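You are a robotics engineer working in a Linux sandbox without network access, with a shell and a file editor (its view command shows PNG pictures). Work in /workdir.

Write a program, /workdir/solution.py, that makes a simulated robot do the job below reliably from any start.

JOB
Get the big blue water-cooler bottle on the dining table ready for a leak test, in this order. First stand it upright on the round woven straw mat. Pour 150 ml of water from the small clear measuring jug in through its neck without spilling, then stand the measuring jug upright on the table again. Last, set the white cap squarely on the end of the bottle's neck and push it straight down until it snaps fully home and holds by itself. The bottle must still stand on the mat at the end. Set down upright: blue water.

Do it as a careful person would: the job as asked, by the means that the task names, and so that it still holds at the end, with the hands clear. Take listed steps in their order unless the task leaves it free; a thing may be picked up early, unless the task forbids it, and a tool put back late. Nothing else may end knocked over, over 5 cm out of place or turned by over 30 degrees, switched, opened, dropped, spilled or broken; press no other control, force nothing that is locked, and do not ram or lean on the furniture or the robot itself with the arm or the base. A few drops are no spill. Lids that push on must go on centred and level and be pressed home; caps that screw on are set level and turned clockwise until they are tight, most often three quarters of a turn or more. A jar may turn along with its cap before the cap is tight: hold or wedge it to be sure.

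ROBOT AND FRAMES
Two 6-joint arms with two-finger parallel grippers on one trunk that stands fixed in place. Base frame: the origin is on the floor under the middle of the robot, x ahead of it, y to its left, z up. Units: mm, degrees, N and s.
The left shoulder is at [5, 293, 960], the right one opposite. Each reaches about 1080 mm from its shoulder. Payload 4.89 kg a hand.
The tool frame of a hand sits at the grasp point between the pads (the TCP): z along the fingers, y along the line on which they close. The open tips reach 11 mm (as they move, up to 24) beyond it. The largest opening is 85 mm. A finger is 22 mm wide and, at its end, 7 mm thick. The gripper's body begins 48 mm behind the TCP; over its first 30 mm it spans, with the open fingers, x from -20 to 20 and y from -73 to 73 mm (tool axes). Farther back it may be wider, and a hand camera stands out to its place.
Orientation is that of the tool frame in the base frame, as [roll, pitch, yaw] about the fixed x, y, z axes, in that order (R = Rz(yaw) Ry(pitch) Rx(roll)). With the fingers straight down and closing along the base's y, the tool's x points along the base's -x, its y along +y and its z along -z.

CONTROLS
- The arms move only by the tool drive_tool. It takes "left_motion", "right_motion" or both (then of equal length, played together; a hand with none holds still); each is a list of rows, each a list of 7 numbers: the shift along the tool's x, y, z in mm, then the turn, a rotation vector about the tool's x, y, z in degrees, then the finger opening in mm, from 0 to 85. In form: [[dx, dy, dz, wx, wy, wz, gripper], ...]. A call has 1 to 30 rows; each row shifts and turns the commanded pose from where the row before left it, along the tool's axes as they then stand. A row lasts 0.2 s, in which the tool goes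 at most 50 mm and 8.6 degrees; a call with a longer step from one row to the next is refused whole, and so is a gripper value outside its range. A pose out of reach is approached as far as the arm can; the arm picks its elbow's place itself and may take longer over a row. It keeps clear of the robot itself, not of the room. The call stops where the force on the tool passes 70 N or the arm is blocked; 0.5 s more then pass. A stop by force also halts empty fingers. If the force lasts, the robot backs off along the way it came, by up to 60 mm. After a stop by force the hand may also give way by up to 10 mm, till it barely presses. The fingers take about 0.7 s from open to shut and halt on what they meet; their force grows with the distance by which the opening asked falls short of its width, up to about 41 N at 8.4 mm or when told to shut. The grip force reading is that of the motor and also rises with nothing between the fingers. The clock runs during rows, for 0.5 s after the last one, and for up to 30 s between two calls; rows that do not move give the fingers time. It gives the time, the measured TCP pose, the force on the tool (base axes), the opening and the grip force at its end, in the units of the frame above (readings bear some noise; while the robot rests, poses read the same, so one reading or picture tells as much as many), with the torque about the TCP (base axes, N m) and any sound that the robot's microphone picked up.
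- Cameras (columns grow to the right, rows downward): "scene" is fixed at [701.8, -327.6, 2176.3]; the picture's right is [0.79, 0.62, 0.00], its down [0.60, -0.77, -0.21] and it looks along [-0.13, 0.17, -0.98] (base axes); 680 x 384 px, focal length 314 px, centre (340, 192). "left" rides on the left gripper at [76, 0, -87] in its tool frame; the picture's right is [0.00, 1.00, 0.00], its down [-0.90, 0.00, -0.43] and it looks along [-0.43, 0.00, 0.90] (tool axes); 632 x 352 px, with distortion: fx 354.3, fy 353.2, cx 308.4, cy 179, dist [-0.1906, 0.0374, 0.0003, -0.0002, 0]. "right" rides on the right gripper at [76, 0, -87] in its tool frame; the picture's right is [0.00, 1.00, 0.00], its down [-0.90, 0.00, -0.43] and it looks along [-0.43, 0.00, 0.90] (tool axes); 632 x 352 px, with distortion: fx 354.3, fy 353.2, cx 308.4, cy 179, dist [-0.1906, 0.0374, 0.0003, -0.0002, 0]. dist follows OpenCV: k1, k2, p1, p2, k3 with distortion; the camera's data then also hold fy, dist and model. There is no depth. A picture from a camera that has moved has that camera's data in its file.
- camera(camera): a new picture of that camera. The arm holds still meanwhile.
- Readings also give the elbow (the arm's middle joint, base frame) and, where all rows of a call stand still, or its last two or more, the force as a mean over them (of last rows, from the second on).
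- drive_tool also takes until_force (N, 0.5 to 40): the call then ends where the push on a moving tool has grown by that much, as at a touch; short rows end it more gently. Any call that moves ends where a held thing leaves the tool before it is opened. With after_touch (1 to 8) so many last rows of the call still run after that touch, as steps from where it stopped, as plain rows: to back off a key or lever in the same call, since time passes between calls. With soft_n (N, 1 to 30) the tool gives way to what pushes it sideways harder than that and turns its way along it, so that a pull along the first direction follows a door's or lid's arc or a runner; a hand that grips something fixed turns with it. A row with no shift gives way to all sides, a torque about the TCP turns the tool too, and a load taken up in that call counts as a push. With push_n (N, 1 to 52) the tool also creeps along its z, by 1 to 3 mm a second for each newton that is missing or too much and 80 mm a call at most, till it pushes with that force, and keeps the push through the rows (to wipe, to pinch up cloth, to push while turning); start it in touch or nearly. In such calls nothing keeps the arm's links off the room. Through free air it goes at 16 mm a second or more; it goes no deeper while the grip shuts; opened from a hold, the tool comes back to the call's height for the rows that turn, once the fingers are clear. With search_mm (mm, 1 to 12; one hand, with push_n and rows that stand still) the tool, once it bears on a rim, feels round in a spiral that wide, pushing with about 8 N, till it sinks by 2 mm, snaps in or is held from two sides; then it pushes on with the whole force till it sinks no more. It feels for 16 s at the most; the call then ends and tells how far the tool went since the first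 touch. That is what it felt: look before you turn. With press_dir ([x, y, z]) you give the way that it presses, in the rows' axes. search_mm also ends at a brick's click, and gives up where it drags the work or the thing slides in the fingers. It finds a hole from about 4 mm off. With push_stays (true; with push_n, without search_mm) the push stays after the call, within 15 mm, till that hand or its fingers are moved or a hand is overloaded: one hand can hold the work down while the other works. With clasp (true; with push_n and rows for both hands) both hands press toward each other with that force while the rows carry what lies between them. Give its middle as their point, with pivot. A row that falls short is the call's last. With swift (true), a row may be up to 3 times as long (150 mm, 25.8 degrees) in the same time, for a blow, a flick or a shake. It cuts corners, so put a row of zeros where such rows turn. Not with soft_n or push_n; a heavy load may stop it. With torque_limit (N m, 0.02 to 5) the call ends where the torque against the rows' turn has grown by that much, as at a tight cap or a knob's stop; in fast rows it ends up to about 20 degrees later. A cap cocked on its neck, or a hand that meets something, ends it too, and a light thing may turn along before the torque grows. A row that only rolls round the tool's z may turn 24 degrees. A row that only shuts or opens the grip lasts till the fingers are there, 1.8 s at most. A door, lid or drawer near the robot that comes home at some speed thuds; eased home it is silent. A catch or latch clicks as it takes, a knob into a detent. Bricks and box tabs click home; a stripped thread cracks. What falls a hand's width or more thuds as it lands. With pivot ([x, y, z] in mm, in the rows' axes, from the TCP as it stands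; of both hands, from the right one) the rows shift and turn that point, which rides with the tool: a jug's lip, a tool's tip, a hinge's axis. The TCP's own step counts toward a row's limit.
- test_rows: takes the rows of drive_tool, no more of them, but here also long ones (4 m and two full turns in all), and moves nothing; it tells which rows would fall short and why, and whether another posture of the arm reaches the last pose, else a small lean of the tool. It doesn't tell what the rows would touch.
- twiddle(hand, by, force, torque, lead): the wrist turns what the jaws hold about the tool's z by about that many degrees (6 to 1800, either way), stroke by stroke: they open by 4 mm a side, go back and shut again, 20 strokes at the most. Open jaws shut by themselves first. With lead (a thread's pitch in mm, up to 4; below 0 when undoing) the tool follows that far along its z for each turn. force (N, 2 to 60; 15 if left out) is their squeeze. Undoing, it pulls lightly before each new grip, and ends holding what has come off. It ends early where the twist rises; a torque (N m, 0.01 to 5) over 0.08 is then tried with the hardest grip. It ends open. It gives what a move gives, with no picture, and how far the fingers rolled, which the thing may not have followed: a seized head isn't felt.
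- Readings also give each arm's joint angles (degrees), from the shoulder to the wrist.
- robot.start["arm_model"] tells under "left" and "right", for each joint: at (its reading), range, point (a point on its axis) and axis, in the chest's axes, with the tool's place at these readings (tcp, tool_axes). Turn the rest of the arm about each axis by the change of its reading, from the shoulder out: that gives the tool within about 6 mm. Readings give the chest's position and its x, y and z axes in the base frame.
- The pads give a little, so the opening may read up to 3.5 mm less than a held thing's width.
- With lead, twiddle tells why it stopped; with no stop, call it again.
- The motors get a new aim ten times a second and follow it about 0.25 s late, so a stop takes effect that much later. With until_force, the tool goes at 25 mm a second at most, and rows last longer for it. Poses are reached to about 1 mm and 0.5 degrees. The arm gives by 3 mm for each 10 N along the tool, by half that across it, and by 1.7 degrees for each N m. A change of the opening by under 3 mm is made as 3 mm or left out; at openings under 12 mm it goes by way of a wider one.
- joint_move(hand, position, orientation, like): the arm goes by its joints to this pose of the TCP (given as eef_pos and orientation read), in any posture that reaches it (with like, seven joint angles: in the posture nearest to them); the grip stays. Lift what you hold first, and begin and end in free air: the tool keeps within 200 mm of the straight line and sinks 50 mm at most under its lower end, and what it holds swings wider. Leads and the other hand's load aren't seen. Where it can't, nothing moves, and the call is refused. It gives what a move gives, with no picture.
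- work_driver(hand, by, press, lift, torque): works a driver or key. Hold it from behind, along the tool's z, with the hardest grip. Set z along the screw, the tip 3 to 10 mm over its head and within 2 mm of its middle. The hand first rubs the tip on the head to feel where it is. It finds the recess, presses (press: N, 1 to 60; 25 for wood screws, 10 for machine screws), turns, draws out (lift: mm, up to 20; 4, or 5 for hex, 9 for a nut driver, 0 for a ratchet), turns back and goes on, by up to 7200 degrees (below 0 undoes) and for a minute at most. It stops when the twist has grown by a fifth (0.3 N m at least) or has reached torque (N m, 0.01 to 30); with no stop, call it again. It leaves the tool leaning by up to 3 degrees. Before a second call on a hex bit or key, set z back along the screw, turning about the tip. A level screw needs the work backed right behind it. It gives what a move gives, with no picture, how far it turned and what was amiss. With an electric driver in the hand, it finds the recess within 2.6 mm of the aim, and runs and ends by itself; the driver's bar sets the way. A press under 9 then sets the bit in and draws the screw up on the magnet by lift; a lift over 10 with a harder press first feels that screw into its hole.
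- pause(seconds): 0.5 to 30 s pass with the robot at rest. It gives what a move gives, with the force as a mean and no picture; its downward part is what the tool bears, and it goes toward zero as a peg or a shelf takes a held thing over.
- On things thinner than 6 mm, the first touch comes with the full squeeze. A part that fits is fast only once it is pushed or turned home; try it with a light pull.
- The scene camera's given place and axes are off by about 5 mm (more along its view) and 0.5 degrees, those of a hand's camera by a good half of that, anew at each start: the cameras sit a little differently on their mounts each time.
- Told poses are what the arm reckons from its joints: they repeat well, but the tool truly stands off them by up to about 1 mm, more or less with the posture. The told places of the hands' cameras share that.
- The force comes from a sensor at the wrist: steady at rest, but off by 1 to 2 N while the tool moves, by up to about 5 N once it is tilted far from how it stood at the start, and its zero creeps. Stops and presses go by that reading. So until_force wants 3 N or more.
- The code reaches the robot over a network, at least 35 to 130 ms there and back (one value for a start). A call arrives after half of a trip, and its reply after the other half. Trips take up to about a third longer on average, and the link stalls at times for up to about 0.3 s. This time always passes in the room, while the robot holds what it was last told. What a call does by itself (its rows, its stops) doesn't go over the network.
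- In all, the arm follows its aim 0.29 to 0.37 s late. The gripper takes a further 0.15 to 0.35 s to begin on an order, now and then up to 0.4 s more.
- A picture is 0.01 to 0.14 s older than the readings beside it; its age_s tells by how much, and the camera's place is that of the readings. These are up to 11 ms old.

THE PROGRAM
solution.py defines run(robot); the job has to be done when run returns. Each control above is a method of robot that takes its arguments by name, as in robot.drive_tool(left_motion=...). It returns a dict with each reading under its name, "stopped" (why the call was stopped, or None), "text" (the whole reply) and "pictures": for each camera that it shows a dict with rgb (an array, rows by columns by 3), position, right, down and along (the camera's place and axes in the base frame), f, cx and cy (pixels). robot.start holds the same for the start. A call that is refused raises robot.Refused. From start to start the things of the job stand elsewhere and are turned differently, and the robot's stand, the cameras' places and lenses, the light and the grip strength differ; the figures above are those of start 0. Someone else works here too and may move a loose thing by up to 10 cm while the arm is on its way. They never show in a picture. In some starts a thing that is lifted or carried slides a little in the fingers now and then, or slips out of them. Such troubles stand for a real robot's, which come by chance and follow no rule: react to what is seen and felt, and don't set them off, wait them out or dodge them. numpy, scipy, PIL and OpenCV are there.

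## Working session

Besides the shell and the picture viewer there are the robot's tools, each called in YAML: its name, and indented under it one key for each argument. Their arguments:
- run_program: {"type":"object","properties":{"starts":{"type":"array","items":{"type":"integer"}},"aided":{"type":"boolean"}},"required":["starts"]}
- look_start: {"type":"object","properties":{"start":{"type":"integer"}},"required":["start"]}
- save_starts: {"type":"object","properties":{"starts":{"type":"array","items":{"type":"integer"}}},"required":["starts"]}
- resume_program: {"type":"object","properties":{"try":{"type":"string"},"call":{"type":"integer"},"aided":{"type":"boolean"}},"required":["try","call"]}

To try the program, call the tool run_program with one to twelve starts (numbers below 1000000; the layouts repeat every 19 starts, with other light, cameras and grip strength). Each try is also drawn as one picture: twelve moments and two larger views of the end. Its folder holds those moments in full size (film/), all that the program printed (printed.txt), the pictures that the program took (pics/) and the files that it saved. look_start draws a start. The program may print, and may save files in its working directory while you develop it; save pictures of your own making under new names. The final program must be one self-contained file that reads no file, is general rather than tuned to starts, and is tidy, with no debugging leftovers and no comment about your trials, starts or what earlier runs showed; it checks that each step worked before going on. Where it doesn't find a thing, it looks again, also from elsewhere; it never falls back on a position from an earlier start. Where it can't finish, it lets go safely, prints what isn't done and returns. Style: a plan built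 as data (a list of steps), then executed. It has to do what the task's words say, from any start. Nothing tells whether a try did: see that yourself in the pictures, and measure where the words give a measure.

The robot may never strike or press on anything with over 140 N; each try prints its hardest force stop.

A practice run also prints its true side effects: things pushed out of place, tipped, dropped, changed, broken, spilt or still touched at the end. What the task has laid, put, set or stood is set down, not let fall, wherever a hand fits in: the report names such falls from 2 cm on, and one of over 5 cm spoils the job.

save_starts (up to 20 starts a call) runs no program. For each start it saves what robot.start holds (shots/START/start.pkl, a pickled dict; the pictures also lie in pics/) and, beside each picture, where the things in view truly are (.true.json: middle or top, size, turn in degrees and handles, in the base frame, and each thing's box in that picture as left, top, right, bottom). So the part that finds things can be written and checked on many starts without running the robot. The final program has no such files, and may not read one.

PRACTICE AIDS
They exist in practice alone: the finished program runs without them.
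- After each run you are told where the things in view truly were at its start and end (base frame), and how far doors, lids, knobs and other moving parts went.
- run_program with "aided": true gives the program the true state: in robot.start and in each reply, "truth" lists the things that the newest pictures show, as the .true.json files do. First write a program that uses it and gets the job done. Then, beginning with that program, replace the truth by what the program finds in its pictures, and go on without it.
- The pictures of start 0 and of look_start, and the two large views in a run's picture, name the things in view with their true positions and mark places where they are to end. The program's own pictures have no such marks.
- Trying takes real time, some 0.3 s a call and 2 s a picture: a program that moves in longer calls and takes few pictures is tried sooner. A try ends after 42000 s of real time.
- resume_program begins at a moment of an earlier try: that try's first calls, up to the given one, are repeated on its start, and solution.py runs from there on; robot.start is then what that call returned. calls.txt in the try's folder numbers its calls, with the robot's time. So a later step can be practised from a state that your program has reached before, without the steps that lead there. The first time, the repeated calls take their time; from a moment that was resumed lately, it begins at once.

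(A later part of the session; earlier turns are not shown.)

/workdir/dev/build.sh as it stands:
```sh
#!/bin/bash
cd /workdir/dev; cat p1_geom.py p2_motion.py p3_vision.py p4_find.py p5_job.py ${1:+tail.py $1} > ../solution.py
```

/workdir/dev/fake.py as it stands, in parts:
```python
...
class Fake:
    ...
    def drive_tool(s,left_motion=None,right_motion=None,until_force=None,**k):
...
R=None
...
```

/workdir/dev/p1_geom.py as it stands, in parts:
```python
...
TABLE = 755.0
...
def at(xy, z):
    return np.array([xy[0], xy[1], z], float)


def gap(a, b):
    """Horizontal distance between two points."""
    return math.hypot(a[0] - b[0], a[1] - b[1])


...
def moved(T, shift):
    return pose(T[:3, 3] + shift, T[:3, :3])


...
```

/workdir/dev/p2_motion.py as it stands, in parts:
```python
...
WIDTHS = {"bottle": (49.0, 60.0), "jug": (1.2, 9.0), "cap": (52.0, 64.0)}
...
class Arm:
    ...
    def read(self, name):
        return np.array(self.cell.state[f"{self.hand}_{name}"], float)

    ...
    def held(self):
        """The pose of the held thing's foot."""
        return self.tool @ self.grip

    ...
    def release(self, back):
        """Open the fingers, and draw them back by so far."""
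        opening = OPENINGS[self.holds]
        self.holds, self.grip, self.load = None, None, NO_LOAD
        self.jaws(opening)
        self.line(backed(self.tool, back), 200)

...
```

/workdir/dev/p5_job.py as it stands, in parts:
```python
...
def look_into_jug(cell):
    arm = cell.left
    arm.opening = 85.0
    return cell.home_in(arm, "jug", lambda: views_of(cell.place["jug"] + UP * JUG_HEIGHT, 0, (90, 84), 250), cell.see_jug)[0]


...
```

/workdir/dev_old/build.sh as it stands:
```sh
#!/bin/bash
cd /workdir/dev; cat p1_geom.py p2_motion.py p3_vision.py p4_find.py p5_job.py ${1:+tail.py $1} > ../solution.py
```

```bash
cd /workdir; sed -n 1,340p dev/p5_job.py
```

```text
# ---------------------------------------------------------------- the work place

# Each standing thing as a stack of upright posts: radius and height.
POSTS = {"bottle": [(BOTTLE_RADIUS, 352), (103, 385), (38, 420), (NECK_RADIUS + 1, BOTTLE_HEIGHT + 1)],
         "jug": [(RIM_RADIUS + 1, JUG_HEIGHT)], "cap": [(CAP_RADIUS, CAP_HEIGHT)], "mat": []}
# The floor for clearances where the fingers have to come close to the table.
GRASP_FLOOR = TABLE - 22


class Cell:
    """The robot and what it knows about the things on the table."""

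    def __init__(self, robot):
        self.robot, self.state = robot, dict(robot.start)
        self.arms = self.left, self.right = [Arm(self, hand) for hand in HANDS]
        self.place = {}                         # the foot of each thing
        self.handle = self.lip = None           # headings of the jug's handle, and of its lip when it was taken
        self.water = None                       # the middle of the water's surface in the jug
        self.volume = self.rest = None          # ml in the jug, and ml that are to stay in it
        self.pour_yaw = self.way_in = None      # the heading of the pour, and the left tool's path to it
        self.lookout = self.backdrop = None     # the right tool's pose beside the neck, and its empty view
        self.snapped = False

    def note(self, reply):
        self.state.update(reply)
        self.snapped |= any(line.startswith("heard") and "snap" in line for line in reply["text"].splitlines())
        return reply

    @property
    def neck(self):
        """The middle of the end of the bottle's neck."""
        return self.place["bottle"] + UP * BOTTLE_HEIGHT

    def scene(self):
        return Picture(self.robot.camera(camera="scene")["pictures"]["scene"])

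    def posts(self, **instead):
        """The standing things as upright posts; a thing may be put elsewhere, or left out with None."""
        held = {arm.holds: None for arm in self.arms}
        posts = []
        for name, foot in {**self.place, **held, **instead}.items():
            if foot is not None:
                posts += [(foot, radius, foot[2] + top) for radius, top in POSTS[name]]
                if name == "jug":
                    grip = foot if self.handle is None else foot + heading(self.handle) * 70
                    posts.append((grip, 90 if self.handle is None else 18, TABLE + BAR_HEIGHT + 6))
        return posts

    def overviews(self):
        """Pictures of the whole table: the scene camera's, again with the arms aside, then the hands' own."""
        if not self.place:
            yield self.scene()
        for arm in self.arms:
            arm.park(self.posts())
            yield self.scene()
        for arm, y in ((self.left, 400), (self.right, -250), (self.left, 100)):
            arm.travel(viewpoint([720, y, TABLE], 0, 80, 720), self.posts())
            yield arm.view()
            arm.park(self.posts())

    def survey(self, *names):
        """Find things anywhere on the table."""
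        missing = list(names)
        for picture in self.overviews():
            for name in list(missing):
                others = self.posts(**dict.fromkeys(missing)) if name in ("cap", "jug") else ()
                foot = find(picture, name, TABLE_MIDDLE, TABLE_REACH, posts=others)
                if foot is not None:
                    self.place[name] = foot
                    missing.remove(name)
            if not missing:
                return
        raise Trouble(f"the {' and the '.join(missing)} cannot be seen")

    def see(self, picture, name):
        """Update a thing's place from a hand camera's picture; tell whether it was seen."""
        near = self.place[name]
        foot = find(picture, name, near, 125, near[2])
        if foot is not None:
            self.place[name] = foot
        return foot is not None

    def see_jug(self, picture, name):
        """As `see`, but with the jug's handle and the surface of its water."""
        self.water = find_water(picture, self.place[name], 125)
        if self.water is not None:
            self.place[name] = at(self.water, TABLE)
        elif not self.see(picture, name):
            return False
        handle = find_handle(picture, self.place[name])
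        if handle is not None:
            self.handle = handle
        return handle is not None

    def home_in(self, arm, name, choices, see=None, instead=None, **how):
        """Go to the start of the best of `choices()` and look, until the thing stands where that path expects it.

        Returns the picture, and the path shifted to where the thing was last seen.
        """
        for attempt in range(6):
            path = arm.best(choices(), self.posts(**(instead or {})), **how)
            if path is None:
                raise Trouble(f"the {name} is out of the {arm.hand} hand's reach")
            expected = self.place[name]
            arm.travel(path[0], self.posts())
            picture = arm.view()
            if not (see or self.see)(picture, name):
                arm.shun()
                if attempt % 2:
                    self.survey(name)
            elif gap(expected, self.place[name]) < 30:
                return picture, np.array([moved(tool, self.place[name] - expected) for tool in path])
        raise Trouble(f"the {name} was not seen clearly")

    def reach_for(self, arm, name, choices, see=None):
        """Bring the open fingers up to a thing; returns the path that was chosen for taking it."""
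        arm.opening = OPENINGS[name]
        return self.home_in(arm, name, choices, see, {name: None}, floor=GRASP_FLOOR)[1]


def views_of(target, yaw, downs, distance, leeway=180, flips=(False,)):
    """One-pose paths that look at a point: the nearer to this heading and to the first of the dips, the better."""
    return [(viewpoint(target, yaw + off, down, distance, flip)[None], abs(off) / leeway / 3 + rank / 6)
            for rank, down in enumerate(downs) for off in np.linspace(-leeway, leeway, 13) for flip in flips]


# ---------------------------------------------------------------- getting ready

def find_things(cell):
    cell.survey("bottle", "mat", "cap", "jug")


def true_camera(cell):
    """Look at the cap from three sides to learn how the left hand's camera sits on its mount."""
    arm, pictures, caps = cell.left, [], []
    for yaw, downs in ((85, (62, 80, 100, 118)), (0, (90, 70, 110)), (-85, (62, 80, 100))):
        picture, _ = cell.home_in(arm, "cap", lambda: views_of(cell.place["cap"] + UP * CAP_HEIGHT, yaw, downs, 215, 36))
        pictures.append(picture)
        caps.append(cell.place["cap"])
    found, misfit = true_mount(pictures, caps)
    if misfit > 2.0:
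        raise Trouble("the views of the cap do not agree")
    arm.mount, cell.place["cap"] = found[:6], at(found[6:8], TABLE)


def ease_of_taking(cell, name, foot):
    """How well a thing at this place stays clear of the bottle, and can be taken once that is on the mat."""
    way = np.linspace(cell.place["bottle"], cell.place["mat"], 40)
    own = cell.posts(**{**dict.fromkeys(cell.place), name: foot})
    if min(gap(xy, centre) - radius for xy, radius, _ in own for centre in way) < BOTTLE_RADIUS + 15:
        return 0.0
    choices = cap_grasps(foot) if name == "cap" else jug_grasps(foot, cell.handle)
    posts = cell.posts(**{name: None, "bottle": cell.place["mat"]})
    return max(cell.left.rate(path, posts, opening=OPENINGS[name], alone=True, floor=GRASP_FLOOR) for path, _ in choices)


def free_place(cell, name, size):
    """The nearest bare spot on the table from which a thing of this radius is easily taken."""
    cell.left.park(cell.posts())
    places = spots(cell.place[name], 450, 30, TABLE)
    places = places[bare_wood(cell.scene(), places, size) & (np.abs(places[:, :2] - TABLE_MIDDLE) < TABLE_REACH).all(1)]
    others = cell.posts(**{name: None}) + [(cell.place["mat"], MAT_RADIUS + 50, np.inf)]
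    for place in sorted(places, key=lambda place: gap(place, cell.place[name])):
        if room_around(place + UP * size, size, others) >= 0 and ease_of_taking(cell, name, place) > 0.9:
            return place
    raise Trouble(f"there is no free place for the {name}")


def make_room(cell):
    """Shift the cap and the jug if the bottle would strike them, or keep the hand from them."""
    look_into_jug(cell)
    watch_mat(cell)
    for name, take, put, size, least in (("cap", take_cap, put_cap, 60, 0.7), ("jug", take_jug, put_jug, 100, 0.38)):
        if ease_of_taking(cell, name, cell.place[name]) < least:
            spot = free_place(cell, name, size)
            take(cell)
            cell.place[name] = spot
            put(cell)


# ---------------------------------------------------------------- the bottle

NECK_GRIP_HEIGHT, CARRY_HEIGHT = BOTTLE_HEIGHT - 25, 32.0
# How far off the mat's middle the bottle may stand.
ON_MAT = 18.0


def watch_mat(cell):
    """Put the left camera where it sees the mat, also while the bottle comes down on it."""
    cell.home_in(cell.left, "mat", lambda: views_of(cell.place["mat"], -80, [52], 640, 60, (False, True)),
                 instead={"bottle": cell.place["mat"]}, enough=90.0)


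def bottle_ways(bottle, mat):
    """Paths for the right hand: in to the neck, over to the mat, and out again."""
    ways = []
    for yaw, swing in itertools.product(range(10, 110, 10), range(-15, 61, 15)):
        start = pose(bottle + UP * NECK_GRIP_HEIGHT, aim(yaw, 40))
        end = pose(mat + UP * (NECK_GRIP_HEIGHT + MAT_HEIGHT), aim(yaw + swing, 40))
        ways.append((np.array([backed(start, 110), *between(start, end, 4), backed(end, 110)]), abs(swing) / 400))
    return ways


def place_bottle(cell):
    """Carry the bottle by its neck, just above the table, and stand it on the middle of the mat."""
    arm = cell.right
    watch_mat(cell)
    path = cell.reach_for(arm, "bottle", lambda: bottle_ways(cell.place["bottle"], cell.place["mat"]))
    arm.feel_along(path[:2])
    arm.grasp("bottle", pose(cell.place["bottle"]))
    unladen = arm.read("ft_force")[2]
    arm.shift(UP * CARRY_HEIGHT, 45)
    arm.check_hold()
    if unladen - arm.read("ft_force")[2] < 3:
        raise Trouble("the bottle did not come up")
    cell.see(cell.left.view(), "mat")
    for _ in range(3):
        goal = cell.place["mat"]
        arm.line(pose(goal + UP * (NECK_GRIP_HEIGHT + CARRY_HEIGHT), path[-1, :3, :3]), 110, 15)
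        arm.check_hold()
        if not cell.see(cell.left.view(), "mat") or gap(goal, cell.place["mat"]) < 10:
            break
    put_bottle(cell, TABLE + MAT_HEIGHT)
    cell.see(cell.left.view(), "mat")


def put_bottle(cell, height=TABLE):
    arm = cell.right
    arm.set_down(height)
    cell.place["bottle"] = at(arm.held[:3, 3], height)
    arm.release(110)


def off_mat(cell):
    return gap(cell.place["bottle"], cell.place["mat"]) > ON_MAT


def gauge_neck(cell):
    """Measure the neck from two sides with the left camera; the bottle must stand upright on the mat."""
    cell.right.park(cell.posts())
    arm, foot = cell.left, at(cell.place["bottle"], TABLE + MAT_HEIGHT)
    along = bearing(foot - arm.kin.base)
    pictures, tools = [], []
    for yaw in (along - 80, along):
        path = arm.best(views_of(foot + UP * (BOTTLE_HEIGHT - 20), yaw, [18], 225, 24, (True, False)), cell.posts())
        if path is None:
            raise Trouble("the neck cannot be seen from two sides")
        arm.travel(path[0], cell.posts())
        pictures.append(arm.view())
        tools.append(arm.tool)
    foot = find_neck(pictures, foot)
    if foot is None:
        arm.shunned += tools
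        cell.survey("bottle")
        raise Trouble("the neck is not seen over the mat")
    cell.place["bottle"] = foot
    if off_mat(cell):
        raise Trouble("the bottle does not stand on the middle of the mat")


def watch_neck(cell):
    """Choose the heading of the pour, and put the right camera where it sees that from the side."""
    arm, foot = cell.right, cell.place["bottle"]
    toward = bearing(cell.left.kin.base - foot)

    def merit(off):
        sweep = np.array([tipped(cell.neck, toward + off, tilt) for tilt in (50, 65, 88)])
        rates = [cell.left.rate(sweep @ jug_grip(side), cell.posts(), 10.0, opening=5, alone=True) for side in (-1, 1)]
        return min(rates) - abs(off) / 150

    cell.pour_yaw = toward + max(range(-30, 31, 10), key=merit)
    middle = cell.neck + UP * 45 - heading(cell.pour_yaw) * 25
    path = arm.best([view for flip, lift in ((False, -35), (True, 35))
                     for view in views_of(middle + UP * lift, cell.pour_yaw - 90, [14], 320, 18, (flip,))], cell.posts())
    if path is None:
        raise Trouble("the right hand cannot watch the neck")
    arm.mount = np.zeros(6)
    arm.travel(path[0], cell.posts())
    picture = arm.view()
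    offset = neck_offset(picture, foot)
    if offset is None or np.abs(offset / [14, 14, 1.8]).max() > 1:
        arm.shun()
        raise Trouble("the neck is not where it was measured")
    arm.mount[:3] = -picture.axes @ (picture.axes[0] * offset[0] + UP * offset[1])
    cell.lookout, cell.backdrop = path[0], picture


def side_view(cell):
    """The right camera's picture from beside the neck."""
    arm = cell.right
    if np.linalg.norm((arm.tool - cell.lookout)[:3, 3]) > 10:
        arm.travel(cell.lookout, cell.posts())
    return arm.view()


def neck_view(cell):
    """A side view, which must show the neck where it was measured."""
    picture = side_view(cell)
    offset = neck_offset(picture, cell.place["bottle"])
    if offset is None or np.abs(offset[:2]).max() > 2.0:
        raise Trouble("the neck is not where it was measured", gauge_neck)
    return picture


# ---------------------------------------------------------------- the jug

PINCH_RADIUS, PINCH_HEIGHT = 42.5, 107.0


def jug_frame(foot, lip):
    """A standing jug's frame: x points to the part of the rim that serves as its lip."""
    return pose(foot, turn(UP, lip))


def jug_grip(side, lean=0.0):
    """The tool's pose in that frame: fingers down astride the wall opposite the lip, the camera to one side."""
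    return pose([-PINCH_RADIUS, 0, PINCH_HEIGHT], turn([1, 0, 0], lean) @ aim(90 * side, 90))


def jug_grasps(foot, handle, toward=None):
    """Paths down to the wall beside the handle and up again, best with the lip toward a heading."""
    grasps = []
    for off, side, lean in itertools.product((-110, -80, -50, 50, 80, 110), (-1, 1), (0, -18, 18)):
        lip = handle + 180 + off
        tool = jug_frame(foot, lip) @ jug_grip(side, lean)
        penalty = abs(lean) / 50 + abs(off) / 500 + (0 if toward is None else abs(wrap(lip - toward)) / 500)
        grasps.append((np.array([backed(tool, 70), tool, moved(tool, UP * 130)]), penalty))
    return grasps


def look_into_jug(cell):
    arm = cell.left
    arm.opening = 85.0
    return cell.home_in(arm, "jug", lambda: views_of(cell.place["jug"] + UP * JUG_HEIGHT, 0, (90, 84), 250), cell.see_jug)[0]


def gauge_water(cell):
    """Measure the water in the standing jug, from above and at a slant."""
```

```bash
cd /workdir; sed -n 341,680p dev/p5_job.py
```

```text
    arm = cell.left
    above = look_into_jug(cell)
    path = None if cell.water is None else arm.best(
        views_of(cell.water + UP * 15, cell.handle + 90, (45, 55, 65), 215), cell.posts())
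    if path is None:
        arm.shun()
        raise Trouble("the water in the jug cannot be seen from two sides")
    arm.travel(path[0], cell.posts())
    water, share = fit([(picture, "teal", water_outline) for picture in (above, arm.view())], cell.water, 30, (9, 4, 2))
    if share < 0.55:
        arm.shun()
        raise Trouble("the views of the water do not agree")
    cell.volume = volume_under(water[2] - TABLE)
    if cell.rest is None and cell.volume < POUR_ML:
        raise Trouble("there is too little water in the jug")


def take_jug(cell):
    """Pinch the jug's wall: held so, it cannot swing in the fingers as it would on its handle."""
    arm, handle = cell.left, cell.handle
    path = cell.reach_for(arm, "jug", lambda: jug_grasps(cell.place["jug"], handle, cell.pour_yaw), cell.see_jug)
    if abs(wrap(cell.handle - handle)) > 15:
        raise Trouble("the jug's handle is not where it was seen")
    arm.feel_along(path[:2])
    cell.lip = bearing(cell.place["jug"] - arm.tool[:3, 3])
    arm.grasp("jug", jug_frame(cell.place["jug"], cell.lip))
    arm.shift(UP * 130, 110)
    arm.check_hold()


def put_jug(cell):
    """Stand the jug upright at its place, turned much as it was."""
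    arm, posts = cell.left, cell.posts()
    if arm.held[2, 2] < 0.95:
        passed = np.linalg.norm((cell.way_in - arm.tool)[:, :3, 3], axis=1).argmin()
        arm.follow(cell.way_in[passed::-1], 220, 38)
    stands = [(jug_frame(cell.place["jug"], cell.lip + off) @ np.linalg.inv(arm.grip), abs(off) / 200)
              for off in range(-180, 180, 15)]
    path = arm.best([(np.array([moved(tool, UP * 130), tool]), penalty) for tool, penalty in stands], posts, floor=TABLE - 70)
    if path is None:
        raise Trouble("the jug's place is out of reach")
    arm.travel(path[0], posts, 220, 40)
    arm.check_hold()
    arm.set_down(TABLE)
    cell.handle += bearing(arm.held[:3, 0]) - cell.lip
    arm.release(70)


# ---------------------------------------------------------------- pouring

LIP = np.array([RIM_RADIUS, 0, JUG_HEIGHT])
# A flow (ml/s) that neither dribbles nor spreads wider than the neck, and the water's height over the lip at it.
FLOW, HEAD = 34.0, 5.5
# The lip's place short of the neck's middle, and the gap between the jug's wall and the neck's rim.
LIP_SHORT, WALL_GAP = 5.0, 4.0
# A shortfall (ml) that is surely more than the error of measuring.
SHORTFALL = 22.0


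def volume_under(level):
    """Millilitres in the upright jug, filled to this height above its foot."""
    return math.pi * (bore(level) ** 3 - bore(JUG_FLOOR) ** 3) / BORE_TAPER / 3000


def tilt_for(volume, head):
    """The tilt at which so much water stands this high above the jug's lip."""
    tilts = np.radians(np.arange(100, 20, -0.5))[:, None]
    slices = np.linspace(JUG_FLOOR, JUG_HEIGHT, 243)
    edge = bore(JUG_HEIGHT) + ((slices - JUG_HEIGHT) * np.cos(tilts) - head) / np.sin(tilts)
    u = np.clip(edge / bore(slices), -1, 1)
    wet = bore(slices) ** 2 * (np.arccos(u) - u * np.sqrt(1 - u * u))
    return np.interp(volume, wet.mean(1) * (JUG_HEIGHT - JUG_FLOOR) / 1000, np.degrees(tilts[:, 0]))


def tipped(neck, yaw, tilt):
    """The jug's pose with its lip just over the neck and its wall clear of the neck's rim."""
    over = WALL_GAP + (NECK_RADIUS - LIP_SHORT) / math.tan(math.radians(np.clip(tilt + 2, 40, 90)))
    R = turn(UP, yaw) @ turn([0, 1, 0], tilt)
    return pose(neck + UP * over - heading(yaw) * LIP_SHORT - R @ LIP, R)


def pouring(cell, tilt, shift=(0, 0, 0)):
    """The left tool's pose for that."""
    return moved(tipped(cell.neck, cell.pour_yaw, tilt), shift) @ np.linalg.inv(cell.left.grip)


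def water_owed(cell):
    return cell.rest is None or cell.volume - cell.rest > SHORTFALL


def way_to_neck(cell):
    """From upright beside the bottle, up and over to its neck, tilting well short of pouring."""
    ready, ways = min(tilt_for(cell.volume, 0) - 9, 58), []

    def beside(share, off, out, up):
        return pouring(cell, ready * share, heading(cell.pour_yaw - off) * out + UP * up)

    for start, off in itertools.product(((90, 190, 70), (70, 230, 0), (45, 290, -130), (35, 310, -210)), (90, 60, 38)):
        way = [beside(0, *start), beside(0.7, off, 170, 40), beside(1, max(off, 70), 85, 24), beside(1, 0, 0, 22)]
        ways.append((np.concatenate([between(a, b, 3)[:-1] for a, b in zip(way, way[1:])] + [way[-1:]]), (90 - off) / 500))
    return cell.left.best(ways, cell.posts(), enough=14.0)


def bring_jug(cell):
    """Bring the jug's lip over the neck, and see from the side how the jug now sits in the fingers."""
    arm = cell.left
    way = way_to_neck(cell)
    if way is None:
        raise Trouble("there is no way to the neck with the jug")
    cell.way_in = way
    arm.travel(way[0], cell.posts(), 150, 30)
    neck_view(cell)
    arm.follow(way[1:], 120, 18)
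    arm.check_hold()
    picture, jug = neck_view(cell), arm.held
    picture.rgb -= cell.backdrop.rgb * np.median((picture.rgb + 5) / (cell.backdrop.rgb + 5))
    slip = find_motion(picture, None, jug_outline(jug, picture.eye), arm.tool[:3, 3], jug[:3, [0, 2, 1]].T, (6, 17, 4))
    if slip is None:
        cell.right.shun()
        raise Trouble("the jug is not seen over the neck", watch_neck)
    slid = apply(slip @ jug, LIP) - apply(jug, LIP)
    if np.linalg.norm(slid) > 13:
        raise Trouble("the jug has slid far in the fingers")
    arm.grip = np.linalg.inv(arm.tool) @ moved(jug, slid)


def pour(cell):
    """Tip the jug about its lip in one steady sweep, up to the tilt that leaves the right rest in it."""
    arm = cell.left
    brink = tilt_for(cell.volume, 0) - 4
    arm.line(pouring(cell, brink), 40, 10)
    arm.check_hold()
    if cell.rest is None:
        cell.rest = cell.volume - POUR_ML
    rows = min(round((cell.volume - cell.rest) / FLOW / 0.2), 24)
    steady = tilt_for(np.linspace(cell.volume, cell.rest, rows + 1), HEAD)
    tilts = [*np.linspace(brink, steady[0], 4)[1:-1], *steady, steady[-1] - 8, steady[-1] - 16]
    stopped = arm.drive(arm.rows_through([pouring(cell, tilt) for tilt in tilts]))["stopped"]
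    if stopped:
        raise Trouble(f"the pour was stopped: {stopped}")


def check_amount(cell):
    """The jug must stand on the table again, with as much less water in it as was to be poured."""
    gauge_water(cell)
    print(f"About {POUR_ML + cell.rest - cell.volume:.0f} ml have been poured.")
    if water_owed(cell):
        raise Trouble("too little was poured", take_jug)


# ---------------------------------------------------------------- the cap

CAP_GRIP_HEIGHT = 24.0
# How far the cap slides down over the neck, and how far shut fingers reach beyond the TCP.
CAP_DEPTH, FINGERTIPS = 28.0, 24.0


def cap_grasps(foot):
    tools = [(pose(foot + UP * CAP_GRIP_HEIGHT, aim(yaw, 45)), abs(yaw) / 300) for yaw in range(-105, 106, 15)]
    return [(np.array([backed(tool, 65), tool, moved(tool, UP * 90)]), penalty) for tool, penalty in tools]


def take_cap(cell):
    arm = cell.left
    path = cell.reach_for(arm, "cap", lambda: cap_grasps(cell.place["cap"]))
    arm.feel_along(path[:2])
    arm.grasp("cap", pose(at(arm.tool[:3, 3], TABLE), turn(UP, bearing(arm.tool[:3, 2]))))
    arm.shift(UP * 90, 150)
    arm.check_hold()


def cap_held_at(cell, foot, yaw):
    """The left tool's pose that holds the cap level with its foot at this point."""
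    return pose(foot, turn(UP, yaw)) @ np.linalg.inv(cell.left.grip)


def put_cap(cell):
    arm = cell.left
    tools = [cap_held_at(cell, cell.place["cap"], yaw) for yaw in range(-105, 106, 15)]
    path = arm.best([(np.array([moved(tool, UP * 90), tool, backed(tool, 65)]), 0) for tool in tools], cell.posts(),
                    load=NO_LOAD, opening=OPENINGS["cap"], floor=GRASP_FLOOR)
    if path is None:
        raise Trouble("the cap's place is out of reach")
    arm.travel(path[0], cell.posts())
    arm.set_down(TABLE)
    arm.release(65)


def bring_cap(cell):
    """Hold the cap level above the neck."""
    arm = cell.left
    tools = [cap_held_at(cell, cell.neck, yaw) for yaw in range(-105, 46, 15)]
    path = arm.best([(np.array([moved(tool, UP * 40), moved(tool, -UP * CAP_DEPTH)]), 0) for tool in tools],
                    cell.posts(bottle=cell.place["bottle"] - UP * 60), load=NO_LOAD, opening=2 * CAP_RADIUS)
    if path is None:
        raise Trouble("the neck is out of reach with the cap")
    arm.travel(path[0], cell.posts())
    arm.check_hold()


def sight_cap(cell):
    """See how the cap sits in the fingers: from the side, and along that line of sight with the hand's own camera."""
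    arm = cell.left
    side, own, width = neck_view(cell), arm.view(masked=False), arm.read("width")
    cap = arm.held
    slip = find_motion(side, "pale", cap_outline(squeezed(cap, width), side.eye), arm.tool[:3, 3],
                       (side.axes[0], UP, cap[:3, 1]), (9, 14, 12))
    if slip is None:
        cell.right.shun()
        raise Trouble("the cap is not seen over the neck", watch_neck)
    cap = slip @ cap
    rim = ring(UP * CAP_HEIGHT, CAP_RADIUS, 120)
    far_rim = apply(squeezed(cap, width), rim[rim[:, 0, 0] > 10])
    slip = find_motion(own, "pale", far_rim, cap[:3, 3], (cap[:3, 1], cap[:3, 0], UP), (5, 10, 0.5))
    if slip is not None:
        sight = np.cross(UP, side.axes[0])
        cap = moved(cap, sight * ((slip @ cap - cap)[:3, 3] @ sight))
    arm.grip = np.linalg.inv(arm.tool) @ cap


def cap_is_on(cell, within):
    """Whether the side view shows the cap level and right down on the neck, to so many mm."""
    picture, foot = side_view(cell), cell.neck - UP * CAP_DEPTH
    motion = find_motion(picture, "pale", cap_outline(pose(foot), picture.eye), foot,
                         (picture.axes[0], UP, np.cross(UP, picture.axes[0])), (9, 14, 9))
    return motion is not None and np.linalg.norm(apply(motion, foot) - foot) < within and motion[2, 2] > 0.996


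def seat_cap(cell):
    """Set the cap on the neck's rim, feel round till it slides down over the neck, and let go of it."""
    arm = cell.left
    for aside in ([0, 0, 0], [0, 2.5, 0], [0, -2.5, 0], [2.5, 0, 0]):
        sight_cap(cell)
        arm.line(cap_held_at(cell, cell.neck + UP * 3 + aside, bearing(arm.held[:3, 0])), 80)
        arm.push_down(6, 2, search_mm=7)
        arm.check_hold()
        if arm.held[2, 3] < cell.neck[2] - CAP_DEPTH + 6:
            cell.place["bottle"] = at(arm.held[:3, 3], TABLE + MAT_HEIGHT)
            arm.release(60)
            return
        arm.shift(UP * (cell.neck[2] + 40 - arm.held[2, 3]), 60)
    raise Trouble("the cap does not go over the neck", gauge_neck)


def press_cap(cell):
    """Push the seated cap straight down with the shut fingertips until it is heard to snap home."""
    arm = cell.left
    if not cap_is_on(cell, 6.0):
        raise Trouble("the cap does not sit squarely on the neck")
    top = cell.neck + UP * (CAP_HEIGHT - CAP_DEPTH + FINGERTIPS)
    tools = [pose(top, aim(yaw, 90)) for yaw in range(-105, 46, 15)]
    path = arm.best([(np.array([moved(tool, UP * 45), tool]), 0) for tool in tools], cell.posts(bottle=None), opening=0)
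    if path is None:
        raise Trouble("the cap cannot be pushed from above")
    arm.line(path[0], 150, 40)
    arm.opening = 0.0
    arm.line(moved(path[1], UP * 10), 100)
    if not arm.touch_down(18, 4.0, 3.0):
        raise Trouble("the fingertips did not meet the cap")
    for force, rows in ((48, 8), (52, 16)):
        arm.push_down(force, rows)
        if cell.snapped:
            break
    arm.shift(UP * 110, 150)
    if not cell.snapped:
        raise Trouble("the cap was not heard to snap")


def check_result(cell):
    if not cap_is_on(cell, 4.5):
        raise Trouble("the cap is not seen home on the upright bottle")


# ---------------------------------------------------------------- the plan

Step = collections.namedtuple("Step", "aim action retry_from wanted", defaults=[lambda cell: True])

PLAN = [
    Step("find the things", find_things, find_things),
    Step("true the left camera", true_camera, true_camera),
    Step("make room for the bottle", make_room, make_room),
    Step("stand the bottle on the mat", place_bottle, place_bottle, off_mat),
    Step("check the bottle on the mat", gauge_neck, place_bottle),
    Step("set a camera beside the neck", watch_neck, gauge_neck),
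    Step("measure the water in the jug", gauge_water, gauge_water, water_owed),
    Step("take the jug", take_jug, gauge_water, water_owed),
    Step("bring the jug to the neck", bring_jug, gauge_water, water_owed),
    Step("pour 150 ml into the bottle", pour, gauge_water, water_owed),
    Step("stand the jug on the table", put_jug, check_amount, lambda cell: cell.left.holds == "jug"),
    Step("check the amount poured", check_amount, check_amount),
    Step("take the cap", take_cap, take_cap),
    Step("bring the cap to the neck", bring_cap, take_cap),
    Step("set the cap on the neck", seat_cap, take_cap),
    Step("press the cap home", press_cap, press_cap),
    Step("check the capped bottle", check_result, press_cap),
]
ATTEMPTS = 5
PUT_DOWN = {"bottle": put_bottle, "jug": put_jug, "cap": put_cap}


def let_go(cell):
    """Put down what the hands hold, or open them and draw back where they have lost it; tell whether they are free."""
    for arm, _ in itertools.product(cell.arms, range(3)):
        try:
            if arm.holds and arm.holding():
                PUT_DOWN[arm.holds](cell)
            elif arm.holds:
                name, below = arm.holds, at(arm.held[:3, 3], TABLE)
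                arm.release(110 if name == "bottle" else 70)
                if name == "bottle" or below[2] + 100 > arm.tool[2, 3] - 250:
                    cell.place[name] = below
        except (Trouble, cell.robot.Refused) as trouble:
            print(f"Trouble in letting go: {trouble}.")
    return not any(arm.holds for arm in cell.arms)


def run(robot):
    cell, actions = Cell(robot), [step.action for step in PLAN]
    setbacks, index = collections.Counter(), 0
    while index < len(PLAN):
        step = PLAN[index]
        try:
            if step.wanted(cell):
                step.action(cell)
            index += 1
        except (Trouble, robot.Refused) as trouble:
            print(f"Could not {step.aim}: {trouble}.")
            setbacks[step.aim] += 1
            if not let_go(cell) or setbacks[step.aim] == ATTEMPTS:
                print("Not done: " + "; ".join(later.aim for later in PLAN[index:]) + ".")
                return
            index = actions.index(getattr(trouble, "back_to", None) or step.retry_from)
    print("The bottle stands on the mat, filled and capped.")
```

```bash
cd /workdir; cat dev/tail.py; echo ------; cat dev/fake.py; cat dev/fk.sh; echo -----; cat dev/dv.py; cat dev/mpk.py; echo ----; cat dev/e13.py; ls runs
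```

```text
# ================================================================ development only
import pickle, time
np.set_printoptions(precision=1, suppress=True, linewidth=200)
def thing(tr, n):
    l = [t for t in (tr or []) if n in t['name']]
    return l[0] if l else None
class Spy:
    def __init__(s, robot):
        s.r = robot; s.start = robot.start; s.n = 0; s.tag = ''; s.state = dict(robot.start); s.t0 = time.time(); s.truth = None; s.cell = None; s.k = 0
    def __getattr__(s, name):
        f = getattr(s.r, name)
        if not callable(f) or name == 'Refused': return f
        def g(**k):
            r = f(**k); s.k += 1
            if name == 'camera':
                s.n += 1; s.truth = r.get('truth')
                c = s.cell
                pickle.dump(dict(pictures=r['pictures'], truth=r.get('truth'), state={k: v for k, v in s.state.items() if k not in ('pictures', 'arm_model')},
                                 cell=dict(place=dict(c.place), handle=c.handle, pour_yaw=c.pour_yaw, mount=[a.mount.copy() for a in c.arms], grip=[a.grip for a in c.arms], tool=[a.tool for a in c.arms])),
                            open(f'v{s.n:02d}_{k["camera"]}_{s.tag}.pkl', 'wb'))
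            else:
                s.state.update(r)
                extra = [l for l in r['text'].split('\n') if not l.startswith(('t:', 'left_', 'right_', 'chest', 'left joints', 'right joints'))]
                if extra: print('      ', r.get('t'), [e[:260] for e in extra])
            return r
        return g
def show(arm, tag):
    print('   ', tag, 't', arm.cell.state['t'], arm.read('eef_pos'), arm.read('orientation'), 'F', arm.read('ft_force'), 'M', arm.read('moment') * 100, 'w', arm.read('width'), arm.read('grip_force'))
def step(cell, f):
    spy = cell.robot; spy.tag = f.__name__; g0 = cell.left.grip
    f(cell)
    err = {}
    for k, n in (('bottle', 'gallon'), ('mat', 'mat'), ('cap', ' cap'), ('jug', 'measuring')):
        t = thing(spy.truth, n)
        if t and k in cell.place:
            c = np.array(t['centre'], float) - (21 * heading(t['yaw']) if k == 'jug' else 0)
            if k not in (cell.left.holds, cell.right.holds): err[k] = (cell.place[k] - c)[:2].round(1).tolist()
    save(cell, f.__name__)
    print(f.__name__, 'call', spy.k, 't', cell.state['t'], 'wall', round(time.time() - spy.t0), err, flush=True)
    if g0 is not None and cell.left.grip is not None and g0 is not cell.left.grip:
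        d = cell.left.grip @ np.linalg.inv(g0); print('    slip', d[:3, 3], Rotation.from_matrix(d[:3, :3]).as_rotvec(degrees=True))
def save(cell, tag):
    d = {k: v for k, v in vars(cell).items() if k not in ('robot', 'state', 'arms', 'left', 'right', 'backdrop')}
    pickle.dump(dict(cell=d, backdrop=cell.backdrop and vars(cell.backdrop), k=cell.robot.k,
                     arms=[{k: getattr(a, k) for k in ('opening', 'mount', 'holds', 'grip', 'load')} for a in cell.arms]), open(f'st_{cell.robot.k:03d}_{tag}.pkl', 'wb'))
def begin(robot, path=None):
    spy = Spy(robot); cell = spy.cell = Cell(spy)
    if path:
        d = pickle.load(open(path, 'rb')); vars(cell).update(d['cell']); spy.k = d['k']
        if d['backdrop']: cell.backdrop = Picture.__new__(Picture); vars(cell.backdrop).update(d['backdrop'])
        for a, v in zip(cell.arms, d['arms']): vars(a).update(v)
    return cell
def report(cell, f):
    if f is true_camera: print('    mount', cell.left.mount * [1, 1, 1, 10, 10, 10])
    if f is watch_neck: print('    mount', cell.right.mount * [1, 1, 1, 10, 10, 10])
    if f is gauge_water: print('    volume', round(cell.volume, 1), 'top view', round(volume_under(cell.water[2] - TABLE), 1))
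    if f is take_jug: show(cell.left, 'jug'); print('    pre', cell.water is not None and round(volume_under(cell.water[2] - TABLE), 1)); cell.left.view(); print('   ', thing(cell.robot.truth, 'measuring'))
    if f is take_cap: show(cell.left, 'cap')
    if f is bring_jug: show(cell.left, 'ready'); print('    tilt', np.degrees(np.arccos(cell.left.held[2, 2])).round(1), ready_tilt(cell).round(1), thing(cell.robot.truth, 'measuring'))
------
import sys,pickle,importlib,time,traceback,os
import numpy as np
sys.path.insert(0,'/workdir'); os.chdir('/tmp')
import solution as S
from scipy.spatial.transform import Rotation
L=pickle.load(open('/workdir/dev/layouts.pkl','rb'))
class Fake:
    class Refused(Exception): pass
    def __init__(s,n,shift=None):
        s.start=pickle.load(open(f'/workdir/shots/{n}/start.pkl','rb')); s.st=dict(s.start); d=L[n]
        s.w={k:S.at(d[k],755) for k in ('bottle','mat','jug','cap')}; s.yaw=d['yaw']; s.held={}; s.cell=None; s.minroom=(999,''); s.minease=(999,''); s.tag=''; s.pics=0; s.shift=shift; s.tilt=0
    def T(s,h): return S.pose(s.st[h+'_eef_pos'],Rotation.from_euler('xyz',s.st[h+'_orientation'],degrees=True).as_matrix())
    def pause(s,seconds): s.st['t']+=seconds; return dict(s.st)
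    def drive_tool(s,left_motion=None,right_motion=None,until_force=None,**k):
        h,rows=('left',left_motion) if left_motion else ('right',right_motion); assert 1<=len(rows)<=30,len(rows)
        arm=getattr(s.cell,h); T=s.T(h); s.st['stopped']=None; Ts=[]
        for r in rows:
            assert np.linalg.norm(r[:3])<=50 and np.linalg.norm(r[3:6])<=8.6,r
            T=T@S.pose(r[:3],Rotation.from_rotvec(r[3:6],degrees=True).as_matrix()); Ts.append(T)
            s.st['t']+=max(.2,np.linalg.norm(r[:3])/25 if until_force else 0)
        s.st['t']+=.6; s.st[h+'_eef_pos']=T[:3,3].tolist(); s.st[h+'_orientation']=Rotation.from_matrix(T[:3,:3]).as_euler('xyz',degrees=True).tolist()
        q=arm.kin.joints(np.array(Ts)); e=arm.kin.ease(q); s.minease=min(s.minease,(round(e),s.tag))
        if not until_force and s.tag not in ('pour',) and e>0 and len(rows)>1:
            near=[n for n in ('jug','cap','bottle') if n not in s.held.get(h,{}) and np.linalg.norm(Ts[0][:3,3]-s.w[n]-S.UP*{'jug':105,'cap':24,'bottle':453}[n])<100]
            s.minroom=min(s.minroom,(round(arm.room(q,s.cell.posts(**dict.fromkeys(near)),load=S.NO_LOAD if T[2,3]<900 or Ts[0][2,3]<900 else None)),s.tag+':'+h))
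        w=rows[-1][6]
        if arm.holds and w==S.SQUEEZES[arm.holds] and h not in s.held: s.held[h]={arm.holds:np.linalg.inv(T)@S.pose(s.w[arm.holds],S.turn(S.UP,s.yaw))}; s.st['t']+=1
        if not arm.holds and h in s.held:
            (n,g),=s.held.pop(h).items(); s.w[n]=S.at((T@g)[:3,3],755); s.st['t']+=1
            if n=='jug': s.yaw=S.bearing((T@g)[:3,0])
        s.st[h+'_width']=S.WIDTHS[arm.holds] if arm.holds and h in s.held else w
        s.st[h+'_ft_force']=[0,0,0]; s.st[h+'_grip_force']=30*(h in s.held)
        if h in s.held:
            (n,g),=s.held[h].items(); z=(T@g)[2,3]; s.st[h+'_ft_force']=[0,0,-7.6 if z>760 else 0]
            if n=='jug' and s.tag in ('take_jug','make_room'): s.tilt=max(s.tilt,max(np.degrees(np.arccos(min(1,(t@g)[2,2]))) for t in Ts))
        return dict(s.st)
    def camera(s,camera):
        s.pics+=1; s.st['t']+=.3
        if s.shift and s.tag==s.shift[0]: s.w[s.shift[1]]=s.w[s.shift[1]]+s.shift[2]; s.shift=None
        return dict(pictures=s.start['pictures'])
R=None
S.fit=lambda v,g,*a:(g,1)
S.neck_offset=lambda p,f:np.zeros(3) if S.gap(f,R.w['bottle'])<2 else None
S.find=lambda p,name,near,reach,floor=755,posts=():S.at(R.w[name],floor)
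S.find_water=lambda p,near,reach:S.at(R.w['jug'],755+float(os.environ.get('LV',45)))
S.find_handle=lambda p,foot:R.yaw
S.find_neck=lambda ps,near,reach=14:S.at(R.w['bottle'],near[2]) if S.gap(near,R.w['bottle'])<reach else None
S.true_mount=lambda ps,caps:(np.r_[np.zeros(6),caps[-1][:2],31],0)
S.find_slip=lambda *a:np.eye(4)
def go(n,names,shift=None):
    global R
    R=Fake(n,shift); cell=R.cell=S.Cell(R); out=f'{n:2d}'; t0=time.time()
    try:
        for f in names:
            R.tag=f; getattr(S,f)(cell); out+=f' {R.st["t"]:.0f}'
    except S.Trouble as e: out+=f' TROUBLE {f}: {e}'
    mv={k:(R.w[k][:2]).round().tolist() for k in ('jug',) if S.gap(R.w[k],L[n][k])>20}
    print(out,'| room',R.minroom,'ease',R.minease,'pics',R.pics,'cpu',round(time.time()-t0),mv,R.w['cap'][:2].round(),flush=True)
if __name__=='__main__':
    for n in eval(sys.argv[1]): go(n,sys.argv[2].split())
#!/bin/bash
cd /workdir; S=${1:-"find_things true_camera make_room place_bottle gauge_neck watch_neck gauge_water take_jug bring_jug pour return_jug take_cap bring_cap"}
for r in "range(0,10)" "range(10,19)"; do OMP_NUM_THREADS=1 python3 dev/fake.py "$r" "$S" > "/tmp/g_$r.txt" 2>&1 & done; wait; cat /tmp/g_range*.txt | grep -v -e tilts -e '^ [0-9. ]*\]$' 
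-----
import sys, pickle, glob, json, time
TABLE=755.0
exec(open('/workdir/dev/p1_geom.py').read()); exec(open('/workdir/dev/p3_vision.py').read()); exec(open('/workdir/dev/p4_find.py').read())
np.set_printoptions(precision=2, suppress=True, linewidth=170)
def thing(tr,n):
    l=[t for t in (tr or []) if n in t['name']]; return l[0] if l else None
def loadp(f, opening=85, mount=np.zeros(6)):
    r=pickle.load(open(f,'rb')); k,p=list(r['pictures'].items())[0]
    P=Picture(p, mount, None if k=='scene' else opening); P.truth=r.get('truth'); P.state=r.get('state'); return P
def shot(n,cam='scene'):
    r=pickle.load(open(f'/workdir/shots/{n}/start.pkl','rb')); P=Picture(r['pictures'][cam], opening=None if cam=='scene' else 85)
    P.truth=json.load(open(f'/workdir/shots/{n}/pics/000_{cam}.true.json'))['things']; return P
def draw(P, outlines, S=2, box=None, txt=''):
    a=cv2.resize(P.rgb.astype(np.uint8),None,fx=S,fy=S,interpolation=cv2.INTER_CUBIC)
    cols=[(0,255,0),(255,255,0),(0,255,255),(255,0,255),(255,0,0)]
    for i,o in enumerate(outlines):
        uv,n,sh=P.trace(o)
        for p in uv[sh]: cv2.circle(a,tuple(int(round(v)) for v in (p+.5)*S-.5),1,cols[i%5],-1)
    if box: a=a[int(box[1]*S):int(box[3]*S),int(box[0]*S):int(box[2]*S)].copy()
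    cv2.putText(a,txt,(4,14),0,0.5,(0,255,0),1); return a
def sheet(ims,cols,out='/tmp/m.png'):
    h=max(i.shape[0] for i in ims); w=max(i.shape[1] for i in ims); W=np.zeros((h*((len(ims)+cols-1)//cols),w*cols,3),np.uint8)
    for k,i in enumerate(ims): W[h*(k//cols):h*(k//cols)+i.shape[0],w*(k%cols):w*(k%cols)+i.shape[1]]=i
    cv2.imwrite(out,W[...,::-1])
def load2(f,k=0,opening=None):
    r=pickle.load(open(f,'rb')); p=list(r['pictures'].values())[0]
    P=Picture(p, r['cell']['mount'][k], opening); P.truth=r['truth']; P.cell=r['cell']; P.state=r['state']; return P
def volume_under(level): return math.pi * (bore(level) ** 3 - bore(JUG_FLOOR) ** 3) / BORE_TAPER / 3000
import sys,pickle
import numpy as np, cv2
from PIL import Image
out=sys.argv[1]; cols=int(sys.argv[2]); box=eval(sys.argv[3]); S=float(sys.argv[4]); fs=sys.argv[5:]
ims=[]
for f in fs:
    a=list(pickle.load(open(f,'rb'))['pictures'].values())[0]['rgb']
    if box: a=a[box[1]:box[3],box[0]:box[2]]
    a=cv2.resize(a,None,fx=S,fy=S,interpolation=cv2.INTER_CUBIC)
    cv2.putText(a,f[5:-4].replace('start',''),(4,14),0,0.45,(0,255,0),1); ims.append(Image.fromarray(a))
w=max(i.width for i in ims); h=max(i.height for i in ims)
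W=Image.new('RGB',(w*cols,h*((len(ims)+cols-1)//cols)))
for k,i in enumerate(ims): W.paste(i,(w*(k%cols),h*(k//cols)))
W.save(out)
----
def info(cell, tag):
    L = cell.left
    cell.note(cell.robot.pause(seconds=0.5)); L.view(); t = thing(cell.robot.truth, 'measuring')
    show(L, tag); print('    TILT', tag, 'nominal', np.degrees(np.arccos(L.held[2, 2])).round(2), t and (t['tilt'], t['centre'], t['foot_top_z'], t['yaw'], t['handles']), 'lip', apply(L.held, LIP), 'axis', L.held[:3, 2] * 100)
def spill_test(cell):
    L = cell.left; real = cell.place['bottle']; posts = cell.posts(); jug = cell.place['jug']
    info(cell, 'upright')
    ready = ready_tilt(cell); ways = []
    for yaw, out in itertools.product(range(0, 360, 20), (110, 170)):
        foot = jug + heading(yaw) * out + UP * (260 - BOTTLE_HEIGHT)
        if gap(foot, real) < 330 or gap(foot, cell.place['cap']) < 130: continue
        ways.append((np.array([tipped(foot, yaw, t) @ np.linalg.inv(L.grip) for t in (0, 20, 40, 60, 80, 92)]), 0, foot, yaw))
    way = L.best([w[:2] for w in ways], posts)
    _, _, foot, yaw = next(w for w in ways if w[0] is way)
    L.travel(way[0], posts, 150, 30)
    cell.place['bottle'], cell.pour_yaw = foot, yaw
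    L.follow([pouring(cell, t) for t in np.linspace(0, ready, 8)], 120, 18)
    info(cell, 'ready')
    pour(cell)
    info(cell, 'after')
    L.follow([pouring(cell, t) for t in np.linspace(60, 0, 8)], 200, 35)
    cell.place['bottle'] = real
def slants(cell):
    arm = cell.left
    for down in (35, 60):
        path = arm.best(views_of(cell.place['jug'] + UP * 45, (cell.handle or 0) + 90, down, 230), cell.posts())
        if path is not None: arm.travel(path[0], cell.posts()); arm.view()
def run(robot):
    cell = begin(robot)
    for f in (find_things, true_camera, gauge_water): step(cell, f); report(cell, f)
    v0, w0 = cell.volume, volume_under(cell.water[2] - TABLE)
    for f in (take_jug, spill_test, put_jug): step(cell, f)
    try:
        step(cell, gauge_water); print('GAUGED', round(v0, 1), round(v0 - cell.volume, 1), 'top view', round(w0 - volume_under(cell.water[2] - TABLE), 1))
    except Trouble as e: print('GAUGED', round(v0, 1), e)
    step(cell, slants)
002_start0
003_start0
004_start0
005_start12
006_start0
007_start1
007_start10
007_start13
007_start16
007_start18
007_start2
007_start3
007_start4
007_start5
007_start6
007_start7
007_start8
008_start0
008_start18
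008_start3
008_start6
009_start0
010_start3
011_start18
011_start3
011_start6
011_start7
012_start0
012_start18
012_start3
012_start7
013_start7
014_start7
015_start7
016_start7
017_start0
017_start18
017_start3
017_start7
018_start0
018_start1
018_start18
018_start2
018_start3
018_start5
018_start6
018_start7
```

```bash
cd /workdir/dev; python3 - <<'E'
s=open('p5_job.py').read()
old=s[s.index("                name, below = arm.holds, at(arm.held[:3, 3], TABLE)"):s.index("        except (Trouble, cell.robot.Refused) as trouble:")]
new='''                if arm.held[2, 3] < TABLE + 200:
                    cell.place[arm.holds] = at(arm.held[:3, 3], TABLE)
                arm.release(110 if arm.holds == "bottle" else 70)
'''
s=s.replace(old,new); open('p5_job.py','w').write(s)

s=open('fake.py').read()
s=s.replace("def drive_tool(s,left_motion=None,right_motion=None,until_force=None,**k):","def drive_tool(s,left_motion=None,right_motion=None,until_force=None,push_n=None,search_mm=None,**k):")
s=s.replace("s.st['stopped']=None; Ts=[]","s.st['stopped']=None; Ts=[]; s.st['text']='heard: snap' if push_n and push_n>40 else ''\n        if search_mm: T=S.moved(T,-S.UP*31)\n        if s.tag=='press_cap' and until_force: s.st['stopped']='touch'")
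s=s.replace("S.WIDTHS[arm.holds] if","np.mean(S.WIDTHS[arm.holds]) if")
s=s.replace("if not until_force and s.tag not in ('pour',)","if not until_force and not push_n and s.tag not in ('pour','seat_cap','press_cap')")
s=s.replace("S.find_slip=lambda *a:np.eye(4)","S.find_motion=lambda *a:np.eye(4)\nS.check_amount=lambda c:(S.look_into_jug(c),setattr(c,'volume',c.rest))")
s=s.replace("S.at(R.w['bottle'],near[2]) if S.gap(near,R.w['bottle'])<reach else None","S.at(R.w['bottle'],near[2]) if S.gap(near,R.w['bottle'])<reach else None")
open('fake.py','w').write(s)
s=open('fk.sh').read()
s=s.replace("pour return_jug take_cap bring_cap","pour put_jug check_amount take_cap bring_cap seat_cap press_cap check_result")
open('fk.sh','w').write(s)
E
./build.sh; nproc; time ./fk.sh
```

```text
2
 0 0 20 27 57 74 80 95 107 117 125 141 144 161 166 173 185 185 | room (-4, 'put_jug:left') ease (-1, 'press_cap') pics 25 cpu 1 {} [595. 107.]
 1 0 19 27 59 72 78 88 100 110 118 134 138 149 153 161 172 173 | room (-4, 'put_jug:left') ease (5, 'true_camera') pics 25 cpu 1 {} [543. 124.]
 2 0 20 27 55 68 74 84 97 106 114 130 134 145 149 157 169 169 | room (-4, 'put_jug:left') ease (7, 'press_cap') pics 25 cpu 1 {} [541.  72.]
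 3 0 19 56 87 104 110 123 137 146 154 170 176 188 192 200 212 212 | room (-4, 'put_jug:left') ease (-7, 'press_cap') pics 27 cpu 1 {} [641. 235.]
 4 0 19 28 57 70 76 86 99 108 116 131 136 148 152 160 171 171 | room (-4, 'put_jug:left') ease (19, 'press_cap') pics 25 cpu 1 {} [575. 194.]
 5 0 19 27 56 69 75 86 100 110 118 134 137 153 157 165 176 176 | room (-4, 'put_jug:left') ease (6, 'true_camera') pics 25 cpu 1 {} [559. 181.]
 6 0 20 33 63 73 79 91 104 114 122 138 142 160 164 172 TROUBLE press_cap: the cap cannot be pushed from above | room (-4, 'put_jug:left') ease (22, 'true_camera') pics 24 cpu 1 {} [766.  38.]
 7 0 20 27 57 74 79 91 105 114 122 138 143 155 159 167 179 179 | room (-4, 'put_jug:left') ease (-1, 'press_cap') pics 25 cpu 1 {} [552.  26.]
 8 0 20 28 60 73 79 91 104 113 121 137 140 153 157 164 176 176 | room (-4, 'put_jug:left') ease (16, 'press_cap') pics 25 cpu 1 {} [572. 167.]
 9 0 20 28 58 71 77 87 100 109 118 133 137 149 153 161 172 173 | room (-4, 'put_jug:left') ease (10, 'press_cap') pics 25 cpu 1 {} [566. 123.]
10 0 20 27 56 73 78 90 103 114 122 138 143 155 159 167 179 179 | room (-4, 'put_jug:left') ease (-1, 'press_cap') pics 25 cpu 1 {} [541.  53.]
11 0 19 27 57 73 79 90 103 115 123 140 144 162 166 174 186 186 | room (-4, 'put_jug:left') ease (-1, 'press_cap') pics 25 cpu 1 {} [624.  80.]
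12 0 20 27 59 72 78 87 99 109 117 133 136 147 152 159 171 171 | room (-4, 'put_jug:left') ease (15, 'press_cap') pics 25 cpu 1 {} [551. 124.]
13 0 20 27 56 70 75 86 99 109 117 133 139 150 154 162 173 174 | room (-4, 'put_jug:left') ease (13, 'true_camera') pics 25 cpu 1 {} [542. 144.]
14 0 19 27 56 70 75 86 99 109 117 133 139 150 154 162 174 174 | room (-4, 'put_jug:left') ease (18, 'gauge_water') pics 25 cpu 1 {} [553. 145.]
15 0 19 27 57 74 79 90 103 113 121 137 141 153 157 165 177 177 | room (-4, 'put_jug:left') ease (-1, 'press_cap') pics 25 cpu 1 {} [581.  94.]
16 0 19 55 87 100 106 116 129 139 147 163 167 177 182 189 202 202 | room (-4, 'put_jug:left') ease (19, 'place_bottle') pics 27 cpu 1 {} [589. 256.]
17 0 20 27 56 70 75 86 99 108 117 132 137 149 153 161 173 173 | room (-4, 'put_jug:left') ease (21, 'true_camera') pics 25 cpu 1 {} [544. 194.]
18 0 19 55 87 101 107 120 132 141 149 165 169 181 185 192 204 204 | room (-4, 'put_jug:left') ease (20, 'place_bottle') pics 27 cpu 1 {} [596. 287.]
real	0m8.709s
user	0m16.313s
sys	0m0.224s
```

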